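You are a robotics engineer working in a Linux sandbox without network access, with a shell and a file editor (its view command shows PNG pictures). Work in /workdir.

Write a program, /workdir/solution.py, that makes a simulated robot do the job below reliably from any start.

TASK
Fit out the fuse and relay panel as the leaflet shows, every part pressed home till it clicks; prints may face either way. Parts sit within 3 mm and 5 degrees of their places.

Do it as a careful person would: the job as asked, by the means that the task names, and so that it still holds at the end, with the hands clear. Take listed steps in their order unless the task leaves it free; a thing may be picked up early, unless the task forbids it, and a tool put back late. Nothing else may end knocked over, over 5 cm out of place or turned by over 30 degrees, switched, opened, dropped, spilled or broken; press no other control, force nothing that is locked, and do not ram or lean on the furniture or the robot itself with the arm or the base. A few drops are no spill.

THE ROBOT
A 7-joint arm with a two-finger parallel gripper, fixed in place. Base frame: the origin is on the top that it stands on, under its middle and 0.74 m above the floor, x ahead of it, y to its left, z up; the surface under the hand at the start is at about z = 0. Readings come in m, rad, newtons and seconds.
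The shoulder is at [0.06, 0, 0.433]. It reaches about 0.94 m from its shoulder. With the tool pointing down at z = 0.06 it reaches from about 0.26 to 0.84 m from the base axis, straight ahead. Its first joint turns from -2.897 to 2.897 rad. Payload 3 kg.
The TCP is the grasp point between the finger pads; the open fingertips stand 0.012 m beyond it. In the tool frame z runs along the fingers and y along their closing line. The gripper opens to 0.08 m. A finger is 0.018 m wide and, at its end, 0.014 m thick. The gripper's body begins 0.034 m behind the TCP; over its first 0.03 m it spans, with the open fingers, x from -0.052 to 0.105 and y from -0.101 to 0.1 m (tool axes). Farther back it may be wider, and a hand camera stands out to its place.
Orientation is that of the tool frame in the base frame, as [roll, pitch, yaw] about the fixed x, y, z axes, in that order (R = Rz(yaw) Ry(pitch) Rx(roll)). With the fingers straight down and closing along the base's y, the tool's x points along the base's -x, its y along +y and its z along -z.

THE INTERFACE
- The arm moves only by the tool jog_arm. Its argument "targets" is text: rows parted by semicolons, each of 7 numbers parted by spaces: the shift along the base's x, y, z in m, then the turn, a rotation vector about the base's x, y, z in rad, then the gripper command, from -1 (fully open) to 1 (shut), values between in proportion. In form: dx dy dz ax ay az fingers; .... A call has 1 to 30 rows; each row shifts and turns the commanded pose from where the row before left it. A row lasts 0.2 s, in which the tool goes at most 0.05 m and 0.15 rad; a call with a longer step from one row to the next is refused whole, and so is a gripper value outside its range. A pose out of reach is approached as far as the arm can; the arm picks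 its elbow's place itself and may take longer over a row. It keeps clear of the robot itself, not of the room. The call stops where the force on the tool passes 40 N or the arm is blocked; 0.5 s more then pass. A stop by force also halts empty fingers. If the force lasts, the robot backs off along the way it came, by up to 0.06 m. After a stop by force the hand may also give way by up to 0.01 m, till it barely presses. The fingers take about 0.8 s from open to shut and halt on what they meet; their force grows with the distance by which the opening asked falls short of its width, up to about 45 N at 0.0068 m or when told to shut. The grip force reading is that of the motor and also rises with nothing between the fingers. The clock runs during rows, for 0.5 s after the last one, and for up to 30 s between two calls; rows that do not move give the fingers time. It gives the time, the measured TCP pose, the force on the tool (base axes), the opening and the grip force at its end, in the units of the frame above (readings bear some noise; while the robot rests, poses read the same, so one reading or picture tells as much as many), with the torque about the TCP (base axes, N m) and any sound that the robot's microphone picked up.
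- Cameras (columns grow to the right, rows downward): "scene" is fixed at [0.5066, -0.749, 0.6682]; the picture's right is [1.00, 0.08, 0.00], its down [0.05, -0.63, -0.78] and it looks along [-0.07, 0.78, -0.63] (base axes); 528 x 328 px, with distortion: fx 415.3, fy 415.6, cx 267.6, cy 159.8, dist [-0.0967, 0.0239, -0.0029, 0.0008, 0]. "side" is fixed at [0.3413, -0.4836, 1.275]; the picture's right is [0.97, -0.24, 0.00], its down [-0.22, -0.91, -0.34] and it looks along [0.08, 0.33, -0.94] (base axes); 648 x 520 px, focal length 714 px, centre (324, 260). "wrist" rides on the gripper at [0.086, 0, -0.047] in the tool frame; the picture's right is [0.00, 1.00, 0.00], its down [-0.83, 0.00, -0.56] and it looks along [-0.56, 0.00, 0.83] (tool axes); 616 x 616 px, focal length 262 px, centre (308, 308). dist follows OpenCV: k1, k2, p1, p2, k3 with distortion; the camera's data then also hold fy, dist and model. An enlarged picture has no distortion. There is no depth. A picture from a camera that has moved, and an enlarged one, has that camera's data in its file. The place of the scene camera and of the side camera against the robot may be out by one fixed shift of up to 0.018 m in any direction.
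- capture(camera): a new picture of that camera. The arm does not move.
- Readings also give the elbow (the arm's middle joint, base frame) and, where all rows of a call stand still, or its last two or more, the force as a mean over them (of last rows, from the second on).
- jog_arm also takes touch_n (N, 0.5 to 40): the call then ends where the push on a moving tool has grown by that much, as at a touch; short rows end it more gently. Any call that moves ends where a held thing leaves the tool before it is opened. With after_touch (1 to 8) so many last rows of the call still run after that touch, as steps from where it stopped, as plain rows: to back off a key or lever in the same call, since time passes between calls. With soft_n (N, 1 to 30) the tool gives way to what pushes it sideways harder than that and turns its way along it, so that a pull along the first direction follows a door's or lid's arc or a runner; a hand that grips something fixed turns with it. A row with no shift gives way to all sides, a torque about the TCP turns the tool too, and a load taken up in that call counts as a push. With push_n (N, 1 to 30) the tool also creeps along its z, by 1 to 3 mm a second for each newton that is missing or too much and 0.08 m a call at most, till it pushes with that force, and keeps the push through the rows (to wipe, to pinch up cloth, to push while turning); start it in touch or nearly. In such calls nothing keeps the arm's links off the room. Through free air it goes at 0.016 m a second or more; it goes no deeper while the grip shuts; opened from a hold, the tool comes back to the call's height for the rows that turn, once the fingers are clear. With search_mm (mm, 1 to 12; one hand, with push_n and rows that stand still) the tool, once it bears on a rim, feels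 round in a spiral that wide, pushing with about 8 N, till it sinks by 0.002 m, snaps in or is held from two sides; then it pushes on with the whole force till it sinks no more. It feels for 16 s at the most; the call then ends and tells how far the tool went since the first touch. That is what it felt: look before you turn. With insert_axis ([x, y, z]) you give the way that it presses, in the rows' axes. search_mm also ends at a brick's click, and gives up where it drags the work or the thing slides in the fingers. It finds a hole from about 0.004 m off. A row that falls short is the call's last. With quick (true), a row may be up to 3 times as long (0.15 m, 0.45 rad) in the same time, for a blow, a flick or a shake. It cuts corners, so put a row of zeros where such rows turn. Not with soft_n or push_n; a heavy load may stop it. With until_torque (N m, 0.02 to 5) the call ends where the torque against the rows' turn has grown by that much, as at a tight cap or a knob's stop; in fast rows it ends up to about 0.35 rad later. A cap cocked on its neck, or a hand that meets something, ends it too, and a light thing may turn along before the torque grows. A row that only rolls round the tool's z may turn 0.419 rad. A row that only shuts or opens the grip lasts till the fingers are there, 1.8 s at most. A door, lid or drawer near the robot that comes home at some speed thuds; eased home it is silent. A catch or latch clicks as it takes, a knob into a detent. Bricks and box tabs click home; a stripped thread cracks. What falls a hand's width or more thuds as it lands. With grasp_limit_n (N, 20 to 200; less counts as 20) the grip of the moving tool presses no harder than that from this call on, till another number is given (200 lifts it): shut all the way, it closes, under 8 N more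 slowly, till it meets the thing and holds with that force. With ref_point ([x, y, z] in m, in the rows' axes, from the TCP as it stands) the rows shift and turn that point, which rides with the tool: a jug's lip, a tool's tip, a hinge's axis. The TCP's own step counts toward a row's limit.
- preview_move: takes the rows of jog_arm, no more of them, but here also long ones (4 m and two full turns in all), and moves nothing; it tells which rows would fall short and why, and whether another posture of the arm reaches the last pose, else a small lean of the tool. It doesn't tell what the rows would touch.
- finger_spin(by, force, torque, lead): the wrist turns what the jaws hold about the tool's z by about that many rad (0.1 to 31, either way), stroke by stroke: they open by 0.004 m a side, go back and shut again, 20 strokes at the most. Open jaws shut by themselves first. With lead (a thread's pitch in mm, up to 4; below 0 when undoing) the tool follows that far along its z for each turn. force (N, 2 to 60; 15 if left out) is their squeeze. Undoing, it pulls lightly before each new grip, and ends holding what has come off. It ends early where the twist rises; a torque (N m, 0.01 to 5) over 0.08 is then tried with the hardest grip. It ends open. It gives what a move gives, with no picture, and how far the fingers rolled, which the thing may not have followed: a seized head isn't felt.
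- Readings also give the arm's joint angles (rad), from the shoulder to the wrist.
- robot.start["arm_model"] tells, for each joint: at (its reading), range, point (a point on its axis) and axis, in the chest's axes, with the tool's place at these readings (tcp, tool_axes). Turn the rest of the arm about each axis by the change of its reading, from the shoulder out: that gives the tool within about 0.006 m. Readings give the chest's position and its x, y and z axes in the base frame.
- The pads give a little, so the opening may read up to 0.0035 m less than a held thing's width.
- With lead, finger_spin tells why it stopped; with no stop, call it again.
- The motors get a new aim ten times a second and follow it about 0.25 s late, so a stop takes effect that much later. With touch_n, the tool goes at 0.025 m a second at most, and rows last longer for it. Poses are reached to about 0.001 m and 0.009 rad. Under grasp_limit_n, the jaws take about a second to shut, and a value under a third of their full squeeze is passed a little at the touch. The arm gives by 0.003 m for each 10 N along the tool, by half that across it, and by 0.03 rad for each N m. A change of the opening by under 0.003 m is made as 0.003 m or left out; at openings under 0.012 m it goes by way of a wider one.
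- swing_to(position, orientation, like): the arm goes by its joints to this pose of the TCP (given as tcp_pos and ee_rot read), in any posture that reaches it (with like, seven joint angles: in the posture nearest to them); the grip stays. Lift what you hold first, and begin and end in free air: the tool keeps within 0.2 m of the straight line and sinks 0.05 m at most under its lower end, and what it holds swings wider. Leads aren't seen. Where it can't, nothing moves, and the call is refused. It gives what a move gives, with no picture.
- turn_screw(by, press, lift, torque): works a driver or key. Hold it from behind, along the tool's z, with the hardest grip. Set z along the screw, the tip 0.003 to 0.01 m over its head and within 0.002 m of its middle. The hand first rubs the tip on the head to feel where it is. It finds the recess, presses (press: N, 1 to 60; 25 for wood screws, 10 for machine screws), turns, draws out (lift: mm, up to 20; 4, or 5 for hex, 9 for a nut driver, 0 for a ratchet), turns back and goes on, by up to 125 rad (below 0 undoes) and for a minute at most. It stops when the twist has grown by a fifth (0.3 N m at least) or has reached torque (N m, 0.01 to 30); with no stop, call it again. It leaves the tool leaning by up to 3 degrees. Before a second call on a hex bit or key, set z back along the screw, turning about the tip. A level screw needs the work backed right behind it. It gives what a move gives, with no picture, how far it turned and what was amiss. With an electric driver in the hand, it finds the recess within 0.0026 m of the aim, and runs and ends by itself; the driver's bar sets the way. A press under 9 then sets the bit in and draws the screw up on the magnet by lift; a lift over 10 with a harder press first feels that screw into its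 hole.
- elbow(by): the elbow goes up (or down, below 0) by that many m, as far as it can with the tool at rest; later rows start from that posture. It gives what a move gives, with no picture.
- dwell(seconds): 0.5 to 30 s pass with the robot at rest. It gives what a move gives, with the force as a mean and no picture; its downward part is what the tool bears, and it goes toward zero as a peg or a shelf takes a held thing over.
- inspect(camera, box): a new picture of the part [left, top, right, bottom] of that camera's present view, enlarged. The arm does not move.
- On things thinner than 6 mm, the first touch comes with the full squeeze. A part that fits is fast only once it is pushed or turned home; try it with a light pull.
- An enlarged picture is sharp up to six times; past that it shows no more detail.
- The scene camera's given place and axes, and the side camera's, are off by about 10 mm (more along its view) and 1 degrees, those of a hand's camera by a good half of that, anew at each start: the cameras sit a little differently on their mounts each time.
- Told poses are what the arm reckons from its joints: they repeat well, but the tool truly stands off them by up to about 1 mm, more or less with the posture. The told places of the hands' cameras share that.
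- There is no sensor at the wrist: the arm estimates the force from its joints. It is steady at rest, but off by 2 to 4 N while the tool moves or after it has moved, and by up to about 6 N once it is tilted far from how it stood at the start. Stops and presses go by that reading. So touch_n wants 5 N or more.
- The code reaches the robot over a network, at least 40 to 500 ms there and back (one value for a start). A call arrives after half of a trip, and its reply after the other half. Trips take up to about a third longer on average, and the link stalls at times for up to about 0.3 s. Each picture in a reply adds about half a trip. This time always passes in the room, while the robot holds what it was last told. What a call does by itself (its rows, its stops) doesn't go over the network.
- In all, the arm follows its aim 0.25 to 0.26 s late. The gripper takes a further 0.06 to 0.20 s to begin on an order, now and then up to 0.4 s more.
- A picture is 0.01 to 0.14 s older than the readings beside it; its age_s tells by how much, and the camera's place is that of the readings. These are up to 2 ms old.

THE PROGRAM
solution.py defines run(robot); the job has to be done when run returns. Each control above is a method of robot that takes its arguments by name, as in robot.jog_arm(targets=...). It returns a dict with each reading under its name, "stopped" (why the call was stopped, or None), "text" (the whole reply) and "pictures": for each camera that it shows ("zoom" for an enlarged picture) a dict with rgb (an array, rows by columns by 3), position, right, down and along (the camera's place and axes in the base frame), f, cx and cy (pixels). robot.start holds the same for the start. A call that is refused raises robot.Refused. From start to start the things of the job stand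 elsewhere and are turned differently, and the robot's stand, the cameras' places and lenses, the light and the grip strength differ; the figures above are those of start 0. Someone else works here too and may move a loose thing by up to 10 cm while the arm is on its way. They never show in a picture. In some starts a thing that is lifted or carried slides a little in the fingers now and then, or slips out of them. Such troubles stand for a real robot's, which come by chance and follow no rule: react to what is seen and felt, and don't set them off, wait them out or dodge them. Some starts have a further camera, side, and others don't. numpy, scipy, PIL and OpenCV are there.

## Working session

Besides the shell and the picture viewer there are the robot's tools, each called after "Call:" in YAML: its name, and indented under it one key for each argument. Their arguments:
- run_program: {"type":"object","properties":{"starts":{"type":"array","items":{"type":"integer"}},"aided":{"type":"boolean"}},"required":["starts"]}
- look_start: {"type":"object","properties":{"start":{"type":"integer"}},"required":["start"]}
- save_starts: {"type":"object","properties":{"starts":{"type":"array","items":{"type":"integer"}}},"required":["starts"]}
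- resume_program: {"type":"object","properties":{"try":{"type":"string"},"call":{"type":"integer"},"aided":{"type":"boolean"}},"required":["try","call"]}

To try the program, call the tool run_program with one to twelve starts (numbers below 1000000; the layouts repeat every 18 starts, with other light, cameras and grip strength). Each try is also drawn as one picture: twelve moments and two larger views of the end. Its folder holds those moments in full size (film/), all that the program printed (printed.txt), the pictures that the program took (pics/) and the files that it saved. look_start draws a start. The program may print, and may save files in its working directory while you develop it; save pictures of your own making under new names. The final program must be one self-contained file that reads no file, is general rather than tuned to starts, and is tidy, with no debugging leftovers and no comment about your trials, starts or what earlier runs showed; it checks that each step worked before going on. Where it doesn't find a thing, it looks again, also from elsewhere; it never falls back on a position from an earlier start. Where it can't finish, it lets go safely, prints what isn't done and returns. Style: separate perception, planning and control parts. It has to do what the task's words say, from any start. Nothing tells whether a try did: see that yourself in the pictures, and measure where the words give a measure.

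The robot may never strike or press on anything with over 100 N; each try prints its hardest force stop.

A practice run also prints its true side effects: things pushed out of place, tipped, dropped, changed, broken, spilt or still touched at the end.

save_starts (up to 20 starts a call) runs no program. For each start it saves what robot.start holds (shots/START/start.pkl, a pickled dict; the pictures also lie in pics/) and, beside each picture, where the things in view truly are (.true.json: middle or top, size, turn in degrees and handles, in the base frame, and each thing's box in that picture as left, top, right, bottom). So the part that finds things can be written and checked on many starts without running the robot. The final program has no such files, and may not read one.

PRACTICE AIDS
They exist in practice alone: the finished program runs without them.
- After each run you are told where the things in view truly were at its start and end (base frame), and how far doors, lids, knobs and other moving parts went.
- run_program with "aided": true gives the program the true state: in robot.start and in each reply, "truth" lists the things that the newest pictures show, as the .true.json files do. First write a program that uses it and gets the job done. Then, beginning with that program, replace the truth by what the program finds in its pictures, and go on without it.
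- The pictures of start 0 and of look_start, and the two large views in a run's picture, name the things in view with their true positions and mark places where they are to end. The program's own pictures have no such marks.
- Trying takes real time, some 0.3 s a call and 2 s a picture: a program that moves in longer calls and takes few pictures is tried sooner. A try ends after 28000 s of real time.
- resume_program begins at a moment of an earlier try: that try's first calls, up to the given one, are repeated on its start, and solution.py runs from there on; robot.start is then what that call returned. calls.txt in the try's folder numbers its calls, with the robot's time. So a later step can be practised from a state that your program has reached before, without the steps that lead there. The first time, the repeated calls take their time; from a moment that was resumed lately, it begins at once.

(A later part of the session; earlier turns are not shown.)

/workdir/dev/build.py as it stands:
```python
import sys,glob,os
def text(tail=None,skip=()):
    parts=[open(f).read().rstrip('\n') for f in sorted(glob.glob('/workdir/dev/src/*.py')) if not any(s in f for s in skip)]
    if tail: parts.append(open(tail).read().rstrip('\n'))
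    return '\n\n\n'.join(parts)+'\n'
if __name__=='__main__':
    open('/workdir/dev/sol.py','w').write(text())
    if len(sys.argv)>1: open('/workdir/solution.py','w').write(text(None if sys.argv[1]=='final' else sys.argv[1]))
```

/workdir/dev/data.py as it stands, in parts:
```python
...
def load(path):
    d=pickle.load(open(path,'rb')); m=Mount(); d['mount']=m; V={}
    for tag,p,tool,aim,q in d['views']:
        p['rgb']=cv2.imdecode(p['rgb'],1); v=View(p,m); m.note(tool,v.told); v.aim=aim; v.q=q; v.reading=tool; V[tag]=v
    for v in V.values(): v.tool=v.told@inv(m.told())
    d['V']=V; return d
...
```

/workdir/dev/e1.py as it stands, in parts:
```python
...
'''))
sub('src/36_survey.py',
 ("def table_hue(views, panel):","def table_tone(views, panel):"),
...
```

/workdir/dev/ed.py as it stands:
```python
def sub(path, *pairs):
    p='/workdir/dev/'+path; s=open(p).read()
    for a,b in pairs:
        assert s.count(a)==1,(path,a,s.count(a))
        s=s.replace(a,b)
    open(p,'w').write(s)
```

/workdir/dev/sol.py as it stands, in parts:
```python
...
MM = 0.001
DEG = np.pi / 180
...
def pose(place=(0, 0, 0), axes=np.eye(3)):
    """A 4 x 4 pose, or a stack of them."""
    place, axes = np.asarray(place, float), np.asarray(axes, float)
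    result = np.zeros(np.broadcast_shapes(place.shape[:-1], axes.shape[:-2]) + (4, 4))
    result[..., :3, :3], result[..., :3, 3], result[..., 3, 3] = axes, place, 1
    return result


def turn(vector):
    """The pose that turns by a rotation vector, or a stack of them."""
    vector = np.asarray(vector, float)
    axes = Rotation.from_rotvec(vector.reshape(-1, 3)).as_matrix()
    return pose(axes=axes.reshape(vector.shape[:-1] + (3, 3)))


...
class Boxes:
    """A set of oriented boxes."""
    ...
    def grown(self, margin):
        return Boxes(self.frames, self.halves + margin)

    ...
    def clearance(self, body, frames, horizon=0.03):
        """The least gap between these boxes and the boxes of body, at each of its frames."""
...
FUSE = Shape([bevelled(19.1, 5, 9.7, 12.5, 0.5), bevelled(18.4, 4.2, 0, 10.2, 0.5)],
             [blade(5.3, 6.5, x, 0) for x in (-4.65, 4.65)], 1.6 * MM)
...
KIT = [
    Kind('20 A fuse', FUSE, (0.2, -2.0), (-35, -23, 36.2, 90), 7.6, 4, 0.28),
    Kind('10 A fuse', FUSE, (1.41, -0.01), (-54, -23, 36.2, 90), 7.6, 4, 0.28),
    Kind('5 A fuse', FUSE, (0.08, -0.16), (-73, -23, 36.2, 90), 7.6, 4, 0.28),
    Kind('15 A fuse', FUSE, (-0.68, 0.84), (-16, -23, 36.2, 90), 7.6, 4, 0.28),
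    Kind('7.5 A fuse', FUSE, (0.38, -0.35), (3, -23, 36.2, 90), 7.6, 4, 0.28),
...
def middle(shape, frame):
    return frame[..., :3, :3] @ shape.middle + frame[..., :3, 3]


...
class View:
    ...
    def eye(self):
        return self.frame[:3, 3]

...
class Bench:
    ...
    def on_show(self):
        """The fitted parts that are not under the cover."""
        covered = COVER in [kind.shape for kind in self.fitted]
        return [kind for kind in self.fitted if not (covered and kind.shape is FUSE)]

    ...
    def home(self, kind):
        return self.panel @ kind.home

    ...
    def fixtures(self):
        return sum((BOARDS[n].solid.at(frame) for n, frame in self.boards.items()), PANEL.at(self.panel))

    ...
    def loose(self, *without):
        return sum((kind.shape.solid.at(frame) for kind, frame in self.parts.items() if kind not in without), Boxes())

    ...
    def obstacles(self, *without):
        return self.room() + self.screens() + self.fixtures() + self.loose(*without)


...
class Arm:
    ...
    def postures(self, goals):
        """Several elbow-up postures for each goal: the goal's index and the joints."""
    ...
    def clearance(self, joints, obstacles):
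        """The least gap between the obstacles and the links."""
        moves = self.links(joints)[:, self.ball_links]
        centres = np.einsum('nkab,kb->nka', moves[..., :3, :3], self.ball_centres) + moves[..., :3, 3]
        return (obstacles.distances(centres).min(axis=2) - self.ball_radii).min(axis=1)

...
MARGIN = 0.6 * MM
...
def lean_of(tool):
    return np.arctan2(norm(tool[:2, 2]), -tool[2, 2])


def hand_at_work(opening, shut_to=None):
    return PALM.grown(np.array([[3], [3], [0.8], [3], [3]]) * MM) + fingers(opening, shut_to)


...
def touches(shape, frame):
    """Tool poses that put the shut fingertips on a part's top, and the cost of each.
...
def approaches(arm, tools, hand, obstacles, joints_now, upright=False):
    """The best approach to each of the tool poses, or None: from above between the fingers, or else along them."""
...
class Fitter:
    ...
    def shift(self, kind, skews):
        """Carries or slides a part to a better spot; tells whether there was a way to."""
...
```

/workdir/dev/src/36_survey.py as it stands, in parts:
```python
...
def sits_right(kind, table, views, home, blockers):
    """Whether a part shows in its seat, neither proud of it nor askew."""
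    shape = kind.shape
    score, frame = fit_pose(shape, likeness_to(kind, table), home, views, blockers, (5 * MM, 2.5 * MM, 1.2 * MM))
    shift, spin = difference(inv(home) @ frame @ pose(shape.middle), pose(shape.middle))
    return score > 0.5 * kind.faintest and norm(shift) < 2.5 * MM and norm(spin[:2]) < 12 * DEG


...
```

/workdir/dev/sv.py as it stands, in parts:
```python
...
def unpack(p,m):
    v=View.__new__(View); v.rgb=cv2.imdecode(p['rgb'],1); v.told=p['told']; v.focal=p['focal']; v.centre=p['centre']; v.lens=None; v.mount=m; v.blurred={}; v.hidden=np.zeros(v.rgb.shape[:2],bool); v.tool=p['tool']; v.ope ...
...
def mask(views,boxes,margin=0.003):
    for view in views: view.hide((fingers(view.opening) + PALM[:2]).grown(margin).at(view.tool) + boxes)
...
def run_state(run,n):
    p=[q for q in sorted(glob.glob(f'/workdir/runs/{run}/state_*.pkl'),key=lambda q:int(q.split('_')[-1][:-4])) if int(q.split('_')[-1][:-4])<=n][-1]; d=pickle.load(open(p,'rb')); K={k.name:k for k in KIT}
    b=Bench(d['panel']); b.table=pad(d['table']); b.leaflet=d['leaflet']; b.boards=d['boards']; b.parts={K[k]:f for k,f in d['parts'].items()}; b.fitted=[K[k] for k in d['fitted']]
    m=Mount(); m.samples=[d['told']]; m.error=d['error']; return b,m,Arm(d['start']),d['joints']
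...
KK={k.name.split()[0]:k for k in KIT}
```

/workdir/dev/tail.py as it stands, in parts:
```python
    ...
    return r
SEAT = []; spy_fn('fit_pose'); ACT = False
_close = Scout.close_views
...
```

```bash
cd /workdir/dev; cat src/60_holds.py
```

```text
# ======================================================================================
# Planning: how to take a part and where to put it
# ======================================================================================

PAD_STEP = 0.75 * MM
PAD = np.array([(x + 0.5, 0, z + 0.5) for x in range(-12, 12) for z in range(-8, 16)]) * PAD_STEP
TIP_HEIGHTS = np.array([0.8, 1.6, 3, 4.5, 6, 9, 13, 19, 27]) * MM
MARGIN = 0.6 * MM
LET_GO = 4 * MM
HOVER = 0.11


def lean_of(tool):
    return np.arctan2(norm(tool[:2, 2]), -tool[2, 2])


def hand_at_work(opening, shut_to=None):
    return PALM.grown(np.array([[3], [3], [0.8], [3], [3]]) * MM) + fingers(opening, shut_to)


def grasps(shape, frame, closing, lean, step, heights):
    """Tool poses in a part's frame that close along one of its axes, and the cost of each.

    The tool comes from above, with its tips at the heights over the part's underside,
    and leans so that its camera rises.
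    """
    down = unit(-frame[2, :3] * (1 - np.abs(closing)))
    ahead = np.cross(closing, down)
    cos, sin = np.cos(lean), np.sin(lean)
    axes = np.transpose([ahead * cos - down * sin, closing, down * cos + ahead * sin])
    corners = shape.corners - shape.middle
    reach, bottom = min((corners @ ahead).max(), 25 * MM) + 15 * MM, (corners @ down).max()
    depths = bottom - heights[heights < np.ptp(corners @ down)] - 9 * MM * abs(sin) - 12 * MM * cos
    places = np.arange(-reach, reach, step)[:, None, None] * ahead + depths[:, None] * down
    places = places.reshape(-1, 3) + shape.middle
    if closing[2]:
        places[:, 2] = (shape.corners[:, 2].min() + shape.corners[:, 2].max()) / 2
    pads = places[:, None] + PAD @ axes.T
    low = np.resize(heights[:len(depths)], len(places)) < 2 * MM
    centre, halves = shape.bearing(closing)
    bears = np.all((np.abs(pads - centre) < halves) | (closing != 0), axis=2)
    area = bears.sum(axis=1) * PAD_STEP ** 2
    lever = np.abs(np.sum((pads - shape.middle) @ ahead * bears, axis=1)) / np.maximum(bears.sum(axis=1), 1)
    enough = area >= (0.55 * 4 * halves[0] * halves[1] if closing[2] and shape is not COVER else 8 * MM ** 2)
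    costs = 12 * MM / np.sqrt(area + 1e-9) + 25 * lever + 0.12 * low
    return pose(places[enough], axes), costs[enough]


def touches(shape, frame):
    """Tool poses that put the shut fingertips on a part's top, and the cost of each.

    Leaning fingers reach past the middle, so that the part does not tip as they draw it.
    """
    leans, yaws = np.meshgrid(np.array([0, 15, -15, 27, -27, 36, 42, 46, 50, 53]) * DEG, np.arange(0, 360, 6) * DEG)
    leans, yaws, centre = leans.reshape(-1, 1), yaws.reshape(-1, 1), middle(shape, frame)
    enter, leave = shape.body.at(frame).crossings(centre[None], Z[None])
    tips = (12 * Z - 9 * np.sign(leans) * X) * MM
    past = pose(X * np.sign(leans) * (0.35 * shape.size.min() + 1.2 * MM))
    tops = pose(centre + Z * leave[enter < leave].max()) @ turn(Z * yaws) @ past
    return tops @ turn(X * np.pi) @ turn(Y * leans) @ pose(-tips), 0.7 * np.abs(leans[:, 0])


def path_lengths(free, start):
    """How far each free cell of a raster is from a start, in cells; those at the edge of the free room count double."""
    lengths, toll = np.full(free.shape, np.inf), ~ndimage.binary_erosion(free, np.ones((3, 3)))
    for _ in range(2 * len(free)):
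        lengths[start] = 0
        onward = ndimage.grey_erosion(lengths, structure=-np.hypot(*np.mgrid[-1:2, -1:2]), mode='nearest') + toll
        lengths = np.where(free, np.minimum(lengths, onward), np.inf)
    return lengths


def descent(lengths, end):
    """The rows and columns of the shortest path back to the start, from the cell with a flat index."""
    padded, path = np.pad(lengths, 1, constant_values=np.inf), [np.array(np.unravel_index(end, lengths.shape))]
    while lengths[tuple(path[-1])] > 0:
        row, column = path[-1]
        around = padded[row:row + 3, column:column + 3] + 0.99 * np.hypot(*np.mgrid[-1:2, -1:2])
        path.append(path[-1] + np.unravel_index(around.argmin(), (3, 3)) - 1)


class Hold:
    """A grasp on a part: the tool's pose in the part's frame and where it takes it, and the part's goal."""

    def __init__(self, local, tool, width, opening, goal, cost):
        self.local, self.tool, self.width, self.opening, self.goal, self.cost = local, tool, width, opening, goal, cost
        self.take = self.leave = self.rest = self.slide = self.held = None


class Approach:
    """A straight way to a pose of the tool, from a posture in free air."""

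    def __init__(self, tool, hover, joints, cost):
        self.tool, self.hover, self.joints, self.cost = tool, hover, joints, cost
        self.back = unit(hover[:3, 3] - tool[:3, 3])


def approaches(arm, tools, hand, obstacles, joints_now, upright=False):
    """The best approach to each of the tool poses, or None: from above between the fingers, or else along them."""
    found = [None] * len(tools)
    index, joints = arm.postures(tools)
    above = unit(Z - tools[:, :3, 1] * tools[:, 2:3, 1])
    for extra, backs in ((0, above), (0.5, -tools[:, :3, 2]))[:1 if upright else 2]:
        way = pose(backs[:, None] * np.array([0, 0.1, 0.25, 0.45, 0.7, 1])[:, None] * HOVER) @ tools[:, None]
        gaps = obstacles.clearance(hand, way.reshape(-1, 4, 4)).reshape(len(tools), -1)
        free = ((gaps.min(axis=1) > 0) & (gaps[:, -1] > 0.008))[index]
        if not free.any():
            continue
        lows = joints[free]
        highs, reached = arm.solve(way[index[free], -1], lows)
        reached &= np.minimum(arm.clearance(lows, obstacles), arm.clearance(highs, obstacles)) > 0.008
        costs = (extra + 0.5 * np.maximum(arm.strain(lows), arm.strain(highs))
                 + 0.1 * norm(highs - joints_now, axis=1) + 0.5 * np.maximum(np.abs(highs - lows).max(axis=1) - 0.5, 0))
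        for n, high, cost in zip(index[free][reached], highs[reached], costs[reached]):
            if found[n] is None or cost < found[n].cost:
                found[n] = Approach(tools[n], way[n, -1], high, cost)
    return found


def lies_well(shape, frame):
    """Whether a part rests on a face from which it can be fitted."""
    up = frame[2, :3]
    return up[2] > 0.9 if shape is COVER else abs(up[1]) > 0.9 if shape is FUSE else abs(up[2]) < 0.1


def releases(shape, frame, closing, floor, suits):
    """Poses at which a part may be let go, each with the pose in which it then comes to rest.

    One whose pose does not suit is also let go past its tipping point. The cover is righted by way of its end.
    """
    stands = [laid(shape, frame @ turn(closing * quarter * np.pi / 2), floor) for quarter in (0, 1, -1)]
    found = [(rest, rest) for rest in stands if suits(rest)]
    if suits(stands[0]):
        return found
    ends, margins = (stands[1:], [12]) if shape is COVER else (stands[:1], [10, 25])
    for upright, axis in itertools.product(ends, np.concatenate([np.eye(3), -np.eye(3)])):
        fallen = laid(shape, upright @ turn(axis * np.pi / 2), floor)
        if suits(fallen):
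            tipping = np.arctan2(*(np.abs(one[2, :3]) @ shape.size for one in (fallen, upright)))
            found += [(lowered(shape, upright @ turn(axis * (tipping + margin * DEG)), floor), fallen)
                      for margin in margins]
    return found + [(stands[0], stands[0])] * int(shape is COVER or lies_well(shape, stands[0]))


class Planner:
    """Finds holds that the hand and the arm have room for, both where a part lies and at its goal."""

    def __init__(self, arm, bench, joints):
        self.arm, self.bench, self.joints = arm, bench, joints

    def holds(self, kind, frame, as_if, closing, leans, heights, step, goals, here, there):
        """The best hold for each lean and goal; as_if is the pose that the part takes as the fingers close."""
        shape, found = kind.shape, []
        width = np.ptp(apply(frame, shape.corners) @ as_if[:3, :3] @ closing)
        here = here.near(frame[:3, 3], 0.2)
        for lean in np.array(leans) * DEG:
            local, costs = grasps(shape, as_if, closing, lean, step, heights)
            if not len(local):
                continue
            wide, narrow = (here.clearance(hand_at_work(width + play, width), as_if @ local, 0.005) >= MARGIN
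                            for play in (7 * MM, 4 * MM))
            costs = np.where(narrow & (shape.solid.clearance(PALM, local) > 3 * MM), costs + 0.4 * ~wide, np.inf)
            for goal in goals:
                if np.isfinite(costs.min()) and lean_of(goal @ local[0]) < 62 * DEG:
                    around = there.near(goal[:3, 3], 0.2)
                    room = around.clearance(hand_at_work(width + LET_GO, width), goal @ local, 0.005)
                    total = np.where(room < MARGIN, np.inf, costs)
                    n = total.argmin()
                    if np.isfinite(total[n]):
                        opening = width + (7 * MM if wide[n] else 4 * MM)
                        found.append(Hold(local[n], as_if @ local[n], width, opening, goal, total[n]))
        return found

    def reachable(self, holds, here):
        """Those of the holds that the arm can take, cheapest first."""
        for opening in {hold.opening for hold in holds}:
            some = [hold for hold in holds if hold.opening == opening]
            tools = np.array([hold.tool for hold in some])
            for hold, take in zip(some, approaches(self.arm, tools, hand_at_work(opening), here, self.joints)):
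                hold.take = take
        for hold in holds:
            hold.cost += self.shyness(hold.tool)
        return sorted((hold for hold in holds if hold.take), key=lambda hold: hold.cost + hold.take.cost)

    def shyness(self, tool):
        """The cost of a tool's pose for being like those that have failed."""
        gaps = [difference(tool, failed) for failed in self.bench.shunned]
        return sum(1.5 * np.exp(-norm(shift) / 0.02 - norm(spin) / 0.6) for shift, spin in gaps)

    def fitting_holds(self, kind, frame, here):
        """Holds in which a part can be turned upright and started in its place."""
        shape, start, up = kind.shape, raised(self.bench.home(kind), kind.parting), frame[2, :3]
        goals = [start @ turn(Z * yaw) for yaw in np.linspace(0, 2 * np.pi, 12 if shape is BUNG else 2, endpoint=False)]
        there = self.bench.obstacles(kind) + PANEL.at(raised(self.bench.panel, kind.sinking))
        if up[2] > 0.9:
            holds = [hold for closing in (Y, -Y) for hold in self.holds(
                kind, frame, frame, closing, (-15, 0, 15, 30, 45), TIP_HEIGHTS[3:], 5 * MM, goals, here, there)]
            for hold in holds:
                hold.cost += 1.5 * lean_of(hold.local)
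            return holds
        if not lies_well(shape, frame) or norm(difference(laid(shape, frame, 0), frame)[1]) > DEG:
            return []
        closing = np.cross(np.round(up), Z)
        return self.holds(kind, frame, frame, closing, (44, 47, 50, 52), TIP_HEIGHTS[:1], 0.5 * MM, goals, here, there)

    def hemmed_in(self, kind, frame):
        """Whether a relay lies so that it would be held along the row, where its twin leaves room at a corner only."""
        return kind.shape is RELAY and abs(frame[2, 1]) > 0.9 and RELAY in [other.shape for other in self.bench.fitted]

    def fit(self, kind, fussy):
        """The best hold that takes a part to its place; or None. If fussy, it is not by a mere corner."""
        if fussy and self.hemmed_in(kind, self.bench.parts[kind]):
            return None
        here = self.bench.obstacles(kind)
        holds = self.reachable(self.fitting_holds(kind, self.bench.parts[kind], here), here)
        for hold in holds[:16]:
            hold.leave, = approaches(self.arm, (hold.goal @ hold.local)[None], hand_at_work(hold.width), here,
                                     hold.take.joints, upright=True)
        return min((hold for hold in holds if hold.leave), default=None,
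                   key=lambda hold: hold.cost + hold.take.cost + hold.leave.cost)

    def moving_holds(self, kind, frame, here, skews):
        """Holds in which a part can be laid on a bare table; the fingers may turn it a little as they close."""
        def suits(rest):
            return lies_well(shape, rest) and not self.hemmed_in(kind, rest)

        shape, table, found = kind.shape, self.bench.room()[:1], []
        for axis, skew in itertools.product(np.eye(3), skews):
            along = frame[:3, :3] @ axis
            if abs(along[2]) > 0.75 or np.ptp(shape.corners @ axis) > 0.07:
                continue
            slopes = {np.clip(np.arcsin(along[2]), -limit, limit).round(2) for limit in (25 * DEG, 10 * DEG, 0)}
            for slope, side in itertools.product(slopes, (1, -1)):
                wanted = turn(Z * (heading(along) + skew * DEG))[:3, :3] @ [np.cos(slope), 0, np.sin(slope)]
                twist = swing_between(axis, wanted @ frame[:3, :3])
                as_if = moved(shape, frame, [0, 0, 0, *twist])
                pairs = releases(shape, as_if, axis, self.bench.panel[2, 3] + MM, suits)
                for hold in self.holds(kind, frame, as_if, side * axis, (-30, -15, 0, 15, 30, 42, 52), TIP_HEIGHTS,
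                                       2.5 * MM, [goal for goal, _ in pairs], here, table):
                    hold.rest = next(rest for goal, rest in pairs if goal is hold.goal)
                    leans = lean_of(hold.tool) + lean_of(hold.goal @ hold.local)
                    fall = norm(difference(hold.rest, hold.goal)[1])
                    hold.cost += 1.5 * axis[2] + 4 * norm(twist) + 0.7 * leans + 1.2 * fall + 6 * (not suits(hold.rest))
                    found.append(hold)
        return found

    def move(self, kind, skews):
        """The best hold that takes a part to a free spot from which it can be fitted; or None."""
        frame, here = self.bench.parts[kind], self.bench.obstacles(kind)
        for skew in skews:
            for hold in self.reachable(self.moving_holds(kind, frame, here, {-skew, skew}), here)[:6]:
                if self.choose_spot(kind, hold, here):
                    return hold
        return None

    def hindrances(self, kind):
        """The loose parts that keep the hand from a part."""
        bench, frame = self.bench, self.bench.parts[kind]
        fixed = bench.cleared().obstacles()
        for hold in self.reachable(self.moving_holds(kind, frame, fixed, (-15, 0, 15)), fixed)[:1]:
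            way = pose(hold.take.back * np.arange(0, 0.05, 0.01)[:, None]) @ hold.tool
            return [other for other, at in bench.parts.items() if other is not kind and other not in bench.fitted
                    and other.shape.solid.at(at).clearance(hand_at_work(hold.opening, hold.width), way).min() < 2 * MM]
        return []

    def awkwardness(self, kind, shifts, here):
        """How hard a part would be to take after each of some level shifts."""
        shape, frame = kind.shape, self.bench.parts[kind]
        floor, ends = underside(shape, frame), middle(shape, frame) * [1, 1, 0] + shifts
        holds = self.moving_holds(kind, laid(shape, frame, floor), Boxes(), (0,))
        free = [here.clearance(hand_at_work(hold.opening + 8 * MM), pose(shifts) @ hold.tool, MM) > 0 for hold in holds]
        reach = np.abs(norm(ends[:, :2] - self.arm.shoulder[:2], axis=1) - 0.47)
        outside = norm(np.maximum(np.abs(apply(inv(self.bench.panel), ends)[:, :2]) - [0.38, 0.24], 0), axis=1)
        return (3 / (0.5 + np.sqrt(np.sum(free, axis=0))) + 15 * np.maximum(reach - 0.22, 0) + 30 * outside
                + 100 * here.distances(ends + Z * (floor - MM)).min(axis=1))

    def drag(self, kind):
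        """The best way to slide a part under the shut fingertips to where it is easier to take; or None."""
        frame, here, hand = self.bench.parts[kind], self.bench.obstacles(kind), hand_at_work(0)
        tools, costs = touches(kind.shape, frame)
        gaps = here.clearance(hand, tools, 4 * MM)
        holds = self.reachable([Hold(inv(frame) @ tool, tool, 0, 0, None, cost - 200 * gap)
                                for tool, cost, gap in zip(tools, costs, gaps) if gap > MARGIN], here)
        grid = Grid(np.eye(4), 0.3, 0.3, 0.01)
        shifts, start = grid.points.reshape(-1, 3), grid.points[..., 0].size // 2
        room = here.clearance(kind.shape.solid, pose(shifts + Z * 2 * MM) @ frame, 1.5 * MM)
        free = room > room[start] - 0.5 * MM
        awkward = np.full(len(shifts), np.inf)
        awkward[free] = self.awkwardness(kind, shifts[free], here)
        for hold in holds[:4] + holds[4::len(holds) // 12 + 1]:
            passable = free & (here.clearance(hand, pose(shifts) @ hold.tool, MM) > MARGIN)
            lengths = path_lengths(passable.reshape(grid.points.shape[:2]), tuple(grid.middle))
            totals = awkward + 3 * grid.step * lengths.ravel()
            if totals.min() > totals[start] - 0.1:
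                continue
            hold.slide = grid.place(descent(lengths, totals.argmin())[::-1, ::-1])
            way = pose(hold.slide) @ hold.tool
            joints, reached = self.arm.solve(way, np.tile(hold.take.joints, (len(way), 1)))
            if reached.all() and self.arm.clearance(joints, here).min() > 0.008:
                hold.leave, = approaches(self.arm, way[-1:], hand, here, joints[-1])
                hold.rest = pose(hold.slide[-1]) @ frame
                if hold.leave:
                    return hold
        return None

    def choose_spot(self, kind, hold, here):
        """Puts the goal of a hold where there is room to set the part down and to take it again."""
        shape, bench = kind.shape, self.bench
        goal, rest = (pose(-middle(shape, frame) * [1, 1, 0]) @ frame for frame in (hold.goal, hold.rest))
        rest = pose(-Z * MM) @ rest
        bare, table = Planner(self.arm, bench.cleared(), self.joints), bench.room()[:1]
        again = (bare.fitting_holds(kind, rest, table) if lies_well(shape, rest)
                 else bare.moving_holds(kind, rest, table, (0,)))
        if not again:
            return False
        again = min(again, key=lambda other: other.cost)
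        places = np.array([bench.place(x, y) * [1, 1, 0]
                           for x in np.arange(-0.3, 0.31, 0.05) for y in np.arange(-0.28, -0.1, 0.04)])
        spots = (pose(places)[:, None] @ turn(Z * np.arange(8)[:, None] * np.pi / 4)).reshape(-1, 4, 4)
        things = here[1:]
        hands = [(hand_at_work(hold.opening), spots @ goal @ hold.local),
                 (hand_at_work(again.opening), spots @ again.tool)]
        room = np.min([things.clearance(shape.solid, spots @ rest) - 0.015]
                      + [things.clearance(*hand) for hand in hands], axis=0)
        wrists = hands[1][1][:, :3, 3] - 0.2 * hands[1][1][:, :3, 2]
        costs = (8 * np.abs(norm(wrists[:, :2] - self.arm.shoulder[:2], axis=1) - 0.42)
                 + norm(spots[:, :2, 3] - hold.tool[:2, 3], axis=1)
                 + 0.3 * norm(difference(hands[0][1], hold.tool)[1], axis=1)
                 + 0.5 * norm(unit(hands[1][1][:, :2, 2] + 1e-9) - unit(spots[:, :2, 3]), axis=1)
                 + 12 * np.maximum(-0.18 - apply(inv(bench.panel), spots[:, :3, 3])[:, 1], 0))
        order = [n for n in np.argsort(costs) if room[n] > 0.01][:40]
        if not order:
            return False
        downs, ups = (approaches(self.arm, tools[order], hand, here, hold.take.joints, upright=True)
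                      for hand, tools in hands)
        options = [(costs[n] + down.cost + up.cost, n, down) for n, down, up in zip(order, downs, ups) if down and up]
        if options:
            _, n, hold.leave = min(options)
            hold.goal, hold.rest = spots[n] @ goal, spots[n] @ rest
        return bool(options)

    def press(self, kind):
        """The approach of the shut fingertips to the top of a part that is home; or None."""
        top = self.bench.home(kind) @ pose(Z * (kind.shape.corners[:, 2].max() + 13.5 * MM))
        tools = top @ turn(Z * np.arange(4)[:, None] * np.pi / 2) @ turn(X * np.pi)
        ways = approaches(self.arm, tools, hand_at_work(0), self.bench.obstacles(kind), self.joints, upright=True)
        way = min(filter(None, ways), key=lambda one: one.cost, default=None)
        if way:
            way.tool = pose(-Z * 1.5 * MM) @ way.tool
        return way
```

```bash
cd /workdir/dev; ls ../runs/041_start1041/ | tr '\n' ' ' | cut -c1-1500; echo; ls *.py | tr '\n' ' '; cat sv.py | head -60
```

```text
calls.txt calls2.txt film film.png log.txt pics printed.txt shot_061_stock.pkl shot_067_examine.pkl shot_086_examine.pkl shot_099_held.pkl shot_1003_held.pkl shot_1024_review.pkl shot_1031_examine.pkl shot_1049_examine.pkl shot_1062_held.pkl shot_1084_review.pkl shot_1094_examine.pkl shot_1103_examine.pkl shot_1112_examine.pkl shot_1151_stock.pkl shot_1168_examine.pkl shot_117_review.pkl shot_1182_examine.pkl shot_1197_examine.pkl shot_1207_examine.pkl shot_1216_examine.pkl shot_1225_examine.pkl shot_1234_examine.pkl shot_125_examine.pkl shot_1272_stock.pkl shot_1288_examine.pkl shot_1303_examine.pkl shot_1318_examine.pkl shot_1329_examine.pkl shot_1338_examine.pkl shot_1347_examine.pkl shot_1356_examine.pkl shot_138_examine.pkl shot_1394_stock.pkl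 shot_1409_examine.pkl shot_1424_examine.pkl shot_1440_examine.pkl shot_1451_examine.pkl shot_1460_examine.pkl shot_1469_examine.pkl shot_176_stock.pkl shot_185_examine.pkl shot_194_examine.pkl shot_232_stock.pkl shot_250_examine.pkl shot_259_examine.pkl shot_268_examine.pkl shot_277_examine.pkl shot_286_examine.pkl shot_324_stock.pkl shot_342_examine.pkl shot_351_examine.pkl shot_360_examine.pkl shot_369_examine.pkl shot_378_examine.pkl shot_416_stock.pkl shot_434_examine.pkl shot_443_examine.pkl shot_452_examine.pkl shot_461_examine.pkl shot_470_examine.pkl shot_480_examine.pkl shot_500_examine.pkl shot_515_held.pkl shot_533_review.pkl shot_542_examine.pkl shot_562_examine.pkl shot_579_held.pkl shot_598_review.pkl shot_604_examine

ba.py brief.py build.py collect.py collect2.py data.py e1.py ed.py exp_bung.py exp_cover.py exp_drag.py exp_hard.py exp_map.py exp_spike.py exp_swing.py exp_tip.py explib.py hard.py hooks.py kin0.py mont.py ortho.py r_tmp.py sol.py sv.py t_all.py t_assign.py t_avg.py t_blocks.py t_boards.py t_bright.py t_cand.py t_carry.py t_corr.py t_cov.py t_dims.py t_drag.py t_edge.py t_ent.py t_enter.py t_exam.py t_fit.py t_lamp.py t_large.py t_leaf.py t_lid.py t_look.py t_mast.py t_mast2.py t_mem.py t_mid.py t_ortho.py t_pad.py t_plan.py t_rev.py t_scores.py t_self.py t_settle.py t_shake.py t_show.py t_sight.py t_st2.py t_st3.py t_stand.py t_stock.py t_survey.py t_tips.py t_tmp.py t_tone.py t_why.py tail.py import sys; sys.path.insert(0,'/workdir/dev')
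from data import *
FITS=pickle.load(open('/workdir/dev/fits.pkl','rb'))
def unpack(p,m):
    v=View.__new__(View); v.rgb=cv2.imdecode(p['rgb'],1); v.told=p['told']; v.focal=p['focal']; v.centre=p['centre']; v.lens=None; v.mount=m; v.blurred={}; v.hidden=np.zeros(v.rgb.shape[:2],bool); v.tool=p['tool']; v.opening=p['opening']; return v
def survey(i):
    d=pickle.load(open(glob.glob(f'/workdir/runs/01[56]_start{i}/survey.pkl')[0],'rb')); m=Mount(); m.samples=[d['told']]; m.error=d['error']; d['mount']=m
    for k in ('wide','tiles','cal'): d[k]=[unpack(p,m) for p in d[k]]
    return d
def truths():
    if not os.path.exists('/workdir/dev/th.pkl'):
        out={}
        for i in range(18):
            d=pickle.load(open(path_of(i),'rb')); out[i]=truth_of(i,d)
        pickle.dump(out,open('/workdir/dev/th.pkl','wb'))
    return pickle.load(open('/workdir/dev/th.pkl','rb'))
TH=truths()
def mask(views,boxes,margin=0.003):
    for view in views: view.hide((fingers(view.opening) + PALM[:2]).grown(margin).at(view.tool) + boxes)
def pad(t): return np.array([4.85,*t]) if len(t)==2 else t
def bench_of(i):
    l=pickle.load(open('/workdir/dev/large.pkl','rb'))[i]; b=Bench(l['panel']); b.table=pad(l['table']); b.leaflet=l['leaflet']; b.boards=l['boards']; return b
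def shot(p):
    d=pickle.load(open(p,'rb')); d['table']=pad(d['table']); m=Mount(); m.error=d['error']; d['v']=unpack(d['view'],m); d['k']=d['kind'] and [k for k in KIT if k.name==d['kind']][0]; return d
def mm(v): return (np.asarray(v) * 1000).round(1)
def vec(F): return np.concatenate([mm(F[:3, 3]), np.degrees(Rotation.from_matrix(F[:3, :3]).as_rotvec()).round(1)])
import json
def run_views(run,calls,mount):
    ins=[int(l.split()[0]) for l in open(f'/workdir/runs/{run}/calls.txt') if l.split()[-1]=='inspect']
    pics=sorted(glob.glob(f'/workdir/runs/{run}/pics/*_zoom.png'),key=lambda p:int(os.path.basename(p).split('_')[0]))
    out=[]
    for c in calls:
        p=pics[ins.index(c)]; j=json.load(open(p[:-3]+'json')); j['rgb']=cv2.imread(p)[...,::-1].copy(); v=View(j,mount); v.tool=v.told@inv(mount.told()); v.opening=0.03; out.append(v)
    return out
def run_state(run,n):
    p=[q for q in sorted(glob.glob(f'/workdir/runs/{run}/state_*.pkl'),key=lambda q:int(q.split('_')[-1][:-4])) if int(q.split('_')[-1][:-4])<=n][-1]; d=pickle.load(open(p,'rb')); K={k.name:k for k in KIT}
    b=Bench(d['panel']); b.table=pad(d['table']); b.leaflet=d['leaflet']; b.boards=d['boards']; b.parts={K[k]:f for k,f in d['parts'].items()}; b.fitted=[K[k] for k in d['fitted']]
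    m=Mount(); m.samples=[d['told']]; m.error=d['error']; return b,m,Arm(d['start']),d['joints']
def inspects(run,n,count=3):
    return [c for c in (int(l.split()[0]) for l in open(f'/workdir/runs/{run}/calls.txt') if l.split()[-1]=='inspect') if c<=n][-count:]
KK={k.name.split()[0]:k for k in KIT}
```

View /workdir/runs/041_start1041/film.png

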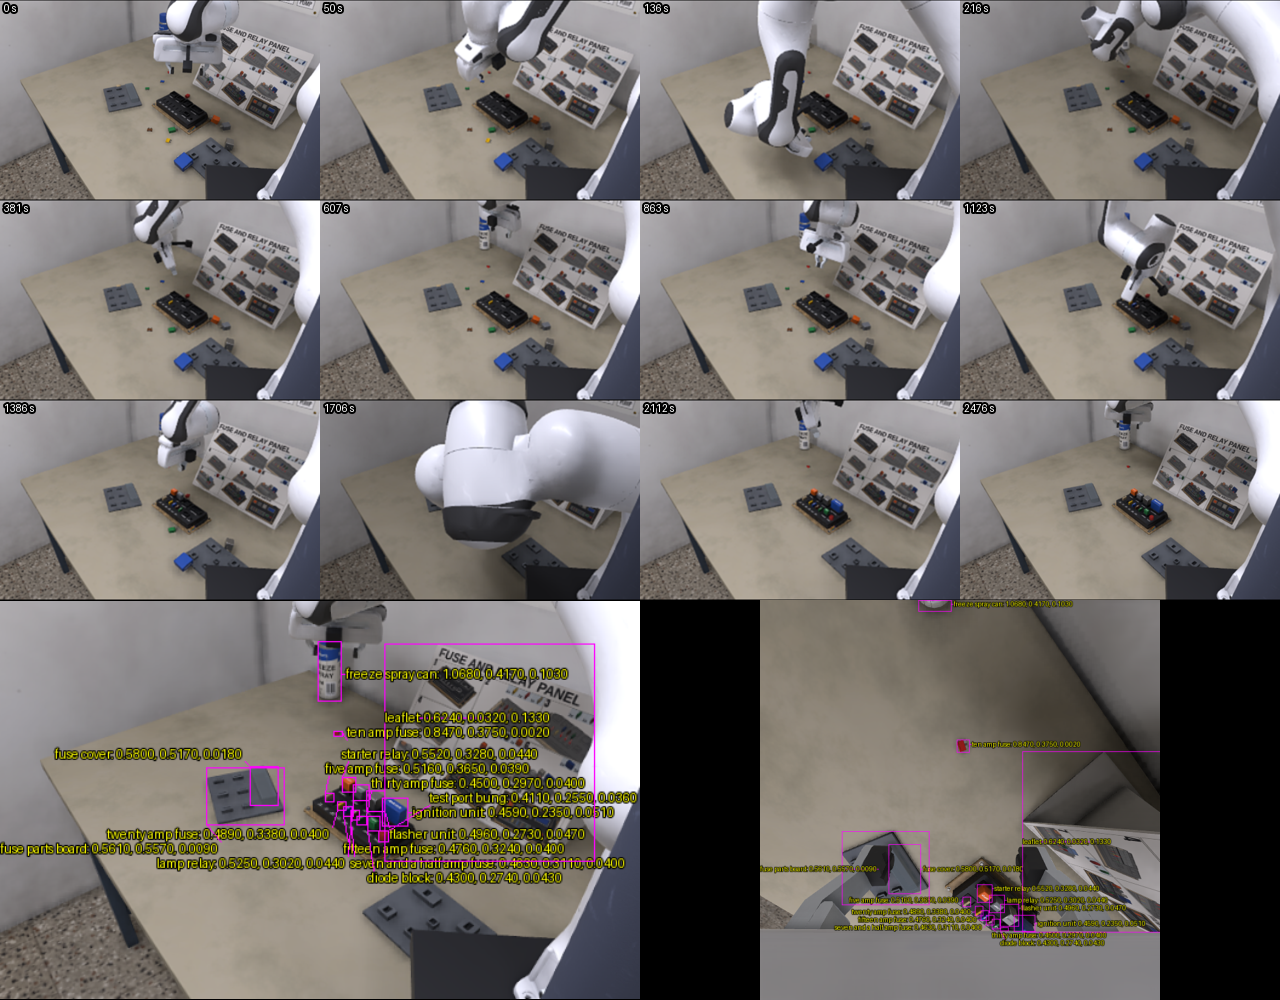

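```bash
cd /workdir/dev; cat > t_far.py <<'E'
from sv import *
b,m,arm,q=run_state('041_start1041',185)
k=KK['10']; F=b.parts[k]; print(middle(k.shape,F), arm.shoulder, arm.points.round(3), arm.low, arm.high)
print('dist', norm(middle(k.shape,F)-arm.shoulder), norm((middle(k.shape,F)-arm.shoulder)[:2]))
here=b.obstacles(k); hand=hand_at_work(0)
tools,costs=touches(k.shape,F)
gaps=here.clearance(hand,tools,4*MM)
ok=gaps>MARGIN
print(len(tools),ok.sum())
leans=np.array([lean_of(t) for t in tools])/DEG
idx,j=arm.postures(tools)
for L in np.unique(leans.round()):
    s=np.flatnonzero(leans.round()==L)
    print(L,'free',ok[s].sum(),'reach',len(set(idx)&set(s)),'both',len(set(idx)&set(s[ok[s]])))
ws=approaches(arm,tools[ok],hand,here,q)
print([ (round(lean_of(w.tool)/DEG),round(w.cost,1)) for w in ws if w])
for n in range(len(here)):
    g=here[n:n+1].clearance(hand,tools[sorted(set(idx))],4*MM)
    if (g<MARGIN).any(): print('obst',n,(g<MARGIN).sum(),g.min(),len(g))
E
OMP_NUM_THREADS=1 python3 t_far.py
```

```text
[0.846 0.377 0.003] [0.06  0.    0.433] [[ 0.06   0.     0.433]
 [ 0.06   0.     0.433]
 [ 0.047 -0.01   0.749]
 [ 0.108  0.045  0.753]
 [ 0.31   0.224  0.467]
 [ 0.31   0.224  0.467]
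 [ 0.376  0.282  0.36 ]] [-2.862 -1.728 -2.862  0.105 -2.862 -0.576 -3.648] [2.862 1.728 2.862 3.037 2.862 3.124 2.077]
dist 0.9729019792583691 0.8724042295887923
600 587
0.0 free 60 reach 0 both 0
15.0 free 120 reach 0 both 0
27.0 free 120 reach 0 both 0
36.0 free 60 reach 0 both 0
42.0 free 58 reach 0 both 0
46.0 free 57 reach 0 both 0
50.0 free 56 reach 0 both 0
53.0 free 56 reach 0 both 0
[]
```

```bash
cd /workdir/dev; python3 - <<'E'
from ed import sub
sub('src/36_survey.py',("""    return score > 0.5 * kind.faintest and norm(shift) < 2.5 * MM and norm(spin[:2]) < 12 * DEG
""","""    level = norm(shift[:2]) < 2.7 * MM and shift[2] < 3.2 * MM
    return score > 0.5 * kind.faintest and level and norm(spin[:2]) < 12 * DEG
"""))
E
python3 build.py; cat > t_pos.py <<'E'
from sv import *
import collections
res=collections.defaultdict(list)
for run in ('041_start1040','041_start1044','041_start1046'):
    ps=sorted(glob.glob(f'/workdir/runs/{run}/shot_*_review.pkl'),key=lambda q:int(q.split('_')[-2]))
    for p in (ps[2],ps[5],ps[-1]):
        n=int(p.split('_')[-2]); d=pickle.load(open(p,'rb')); b,m,arm,q=run_state(run,n)
        views=[unpack(v,m) for v in d['views']]; mask(views,Boxes())
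        for k in KIT:
            bl=(b.fixtures()+b.loose(k)).grown(-0.5*MM); H=b.home(k)
            if k in b.on_show():
                for name,off in (('true',np.eye(4)),('proud4',pose(-Z*4*MM)),('proud6',pose(-Z*6*MM)),('x5',pose(X*5*MM)),('y5',pose(Y*5*MM)),('tiltx',turn(X*20*DEG)),('tilty',turn(Y*20*DEG))):
                    res[name,k.name if k.shape is not FUSE else 'fuse'].append(sits_right(k,b.table,views,H@off,bl))
            elif k not in b.fitted and k.shape is FUSE: res['absent','fuse'].append(sits_right(k,b.table,views,H,bl))
for key in sorted(res): print(key,sum(res[key]),len(res[key]),end='; ')
E
time OMP_NUM_THREADS=1 python3 t_pos.py
```

```text
('absent', 'fuse') 0 9; ('proud4', 'diode block') 1 3; ('proud4', 'flasher unit') 0 3; ('proud4', 'fuse') 7 27; ('proud4', 'fuse cover') 3 3; ('proud4', 'ignition unit') 3 3; ('proud4', 'lamp relay') 1 3; ('proud4', 'starter relay') 2 3; ('proud4', 'test port bung') 2 3; ('proud6', 'diode block') 0 3; ('proud6', 'flasher unit') 0 3; ('proud6', 'fuse') 0 27; ('proud6', 'fuse cover') 1 3; ('proud6', 'ignition unit') 1 3; ('proud6', 'lamp relay') 0 3; ('proud6', 'starter relay') 0 3; ('proud6', 'test port bung') 0 3; ('tiltx', 'diode block') 0 3; ('tiltx', 'flasher unit') 2 3; ('tiltx', 'fuse') 0 27; ('tiltx', 'fuse cover') 0 3; ('tiltx', 'ignition unit') 0 3; ('tiltx', 'lamp relay') 3 3; ('tiltx', 'starter relay') 1 3; ('tiltx', 'test port bung') 3 3; ('tilty', 'diode block') 0 3; ('tilty', 'flasher unit') 2 3; ('tilty', 'fuse') 0 27; ('tilty', 'fuse cover') 3 3; ('tilty', 'ignition unit') 0 3; ('tilty', 'lamp relay') 0 3; ('tilty', 'starter relay') 0 3; ('tilty', 'test port bung') 2 3; ('true', 'diode block') 3 3; ('true', 'flasher unit') 3 3; ('true', 'fuse') 27 27; ('true', 'fuse cover') 3 3; ('true', 'ignition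 unit') 3 3; ('true', 'lamp relay') 3 3; ('true', 'starter relay') 3 3; ('true', 'test port bung') 3 3; ('x5', 'diode block') 0 3; ('x5', 'flasher unit') 0 3; ('x5', 'fuse') 0 27; ('x5', 'fuse cover') 0 3; ('x5', 'ignition unit') 0 3; ('x5', 'lamp relay') 0 3; ('x5', 'starter relay') 0 3; ('x5', 'test port bung') 0 3; ('y5', 'diode block') 0 3; ('y5', 'flasher unit') 0 3; ('y5', 'fuse') 0 27; ('y5', 'fuse cover') 0 3; ('y5', 'ignition unit') 0 3; ('y5', 'lamp relay') 0 3; ('y5', 'starter relay') 0 3; ('y5', 'test port bung') 0 3; 
real	0m11.099s
user	0m10.584s
sys	0m0.315s
```

```bash
cd /workdir/dev; sed -i 's/ACT = False/ACT = True/' tail.py; python3 build.py tail.py; grep -c 'ACT = True' ../solution.py; rm -rf src_042; cp -r src src_042; df -h /workdir | tail -1
```

```text
1
/dev/vda        252G   22G   60G  27% /
```

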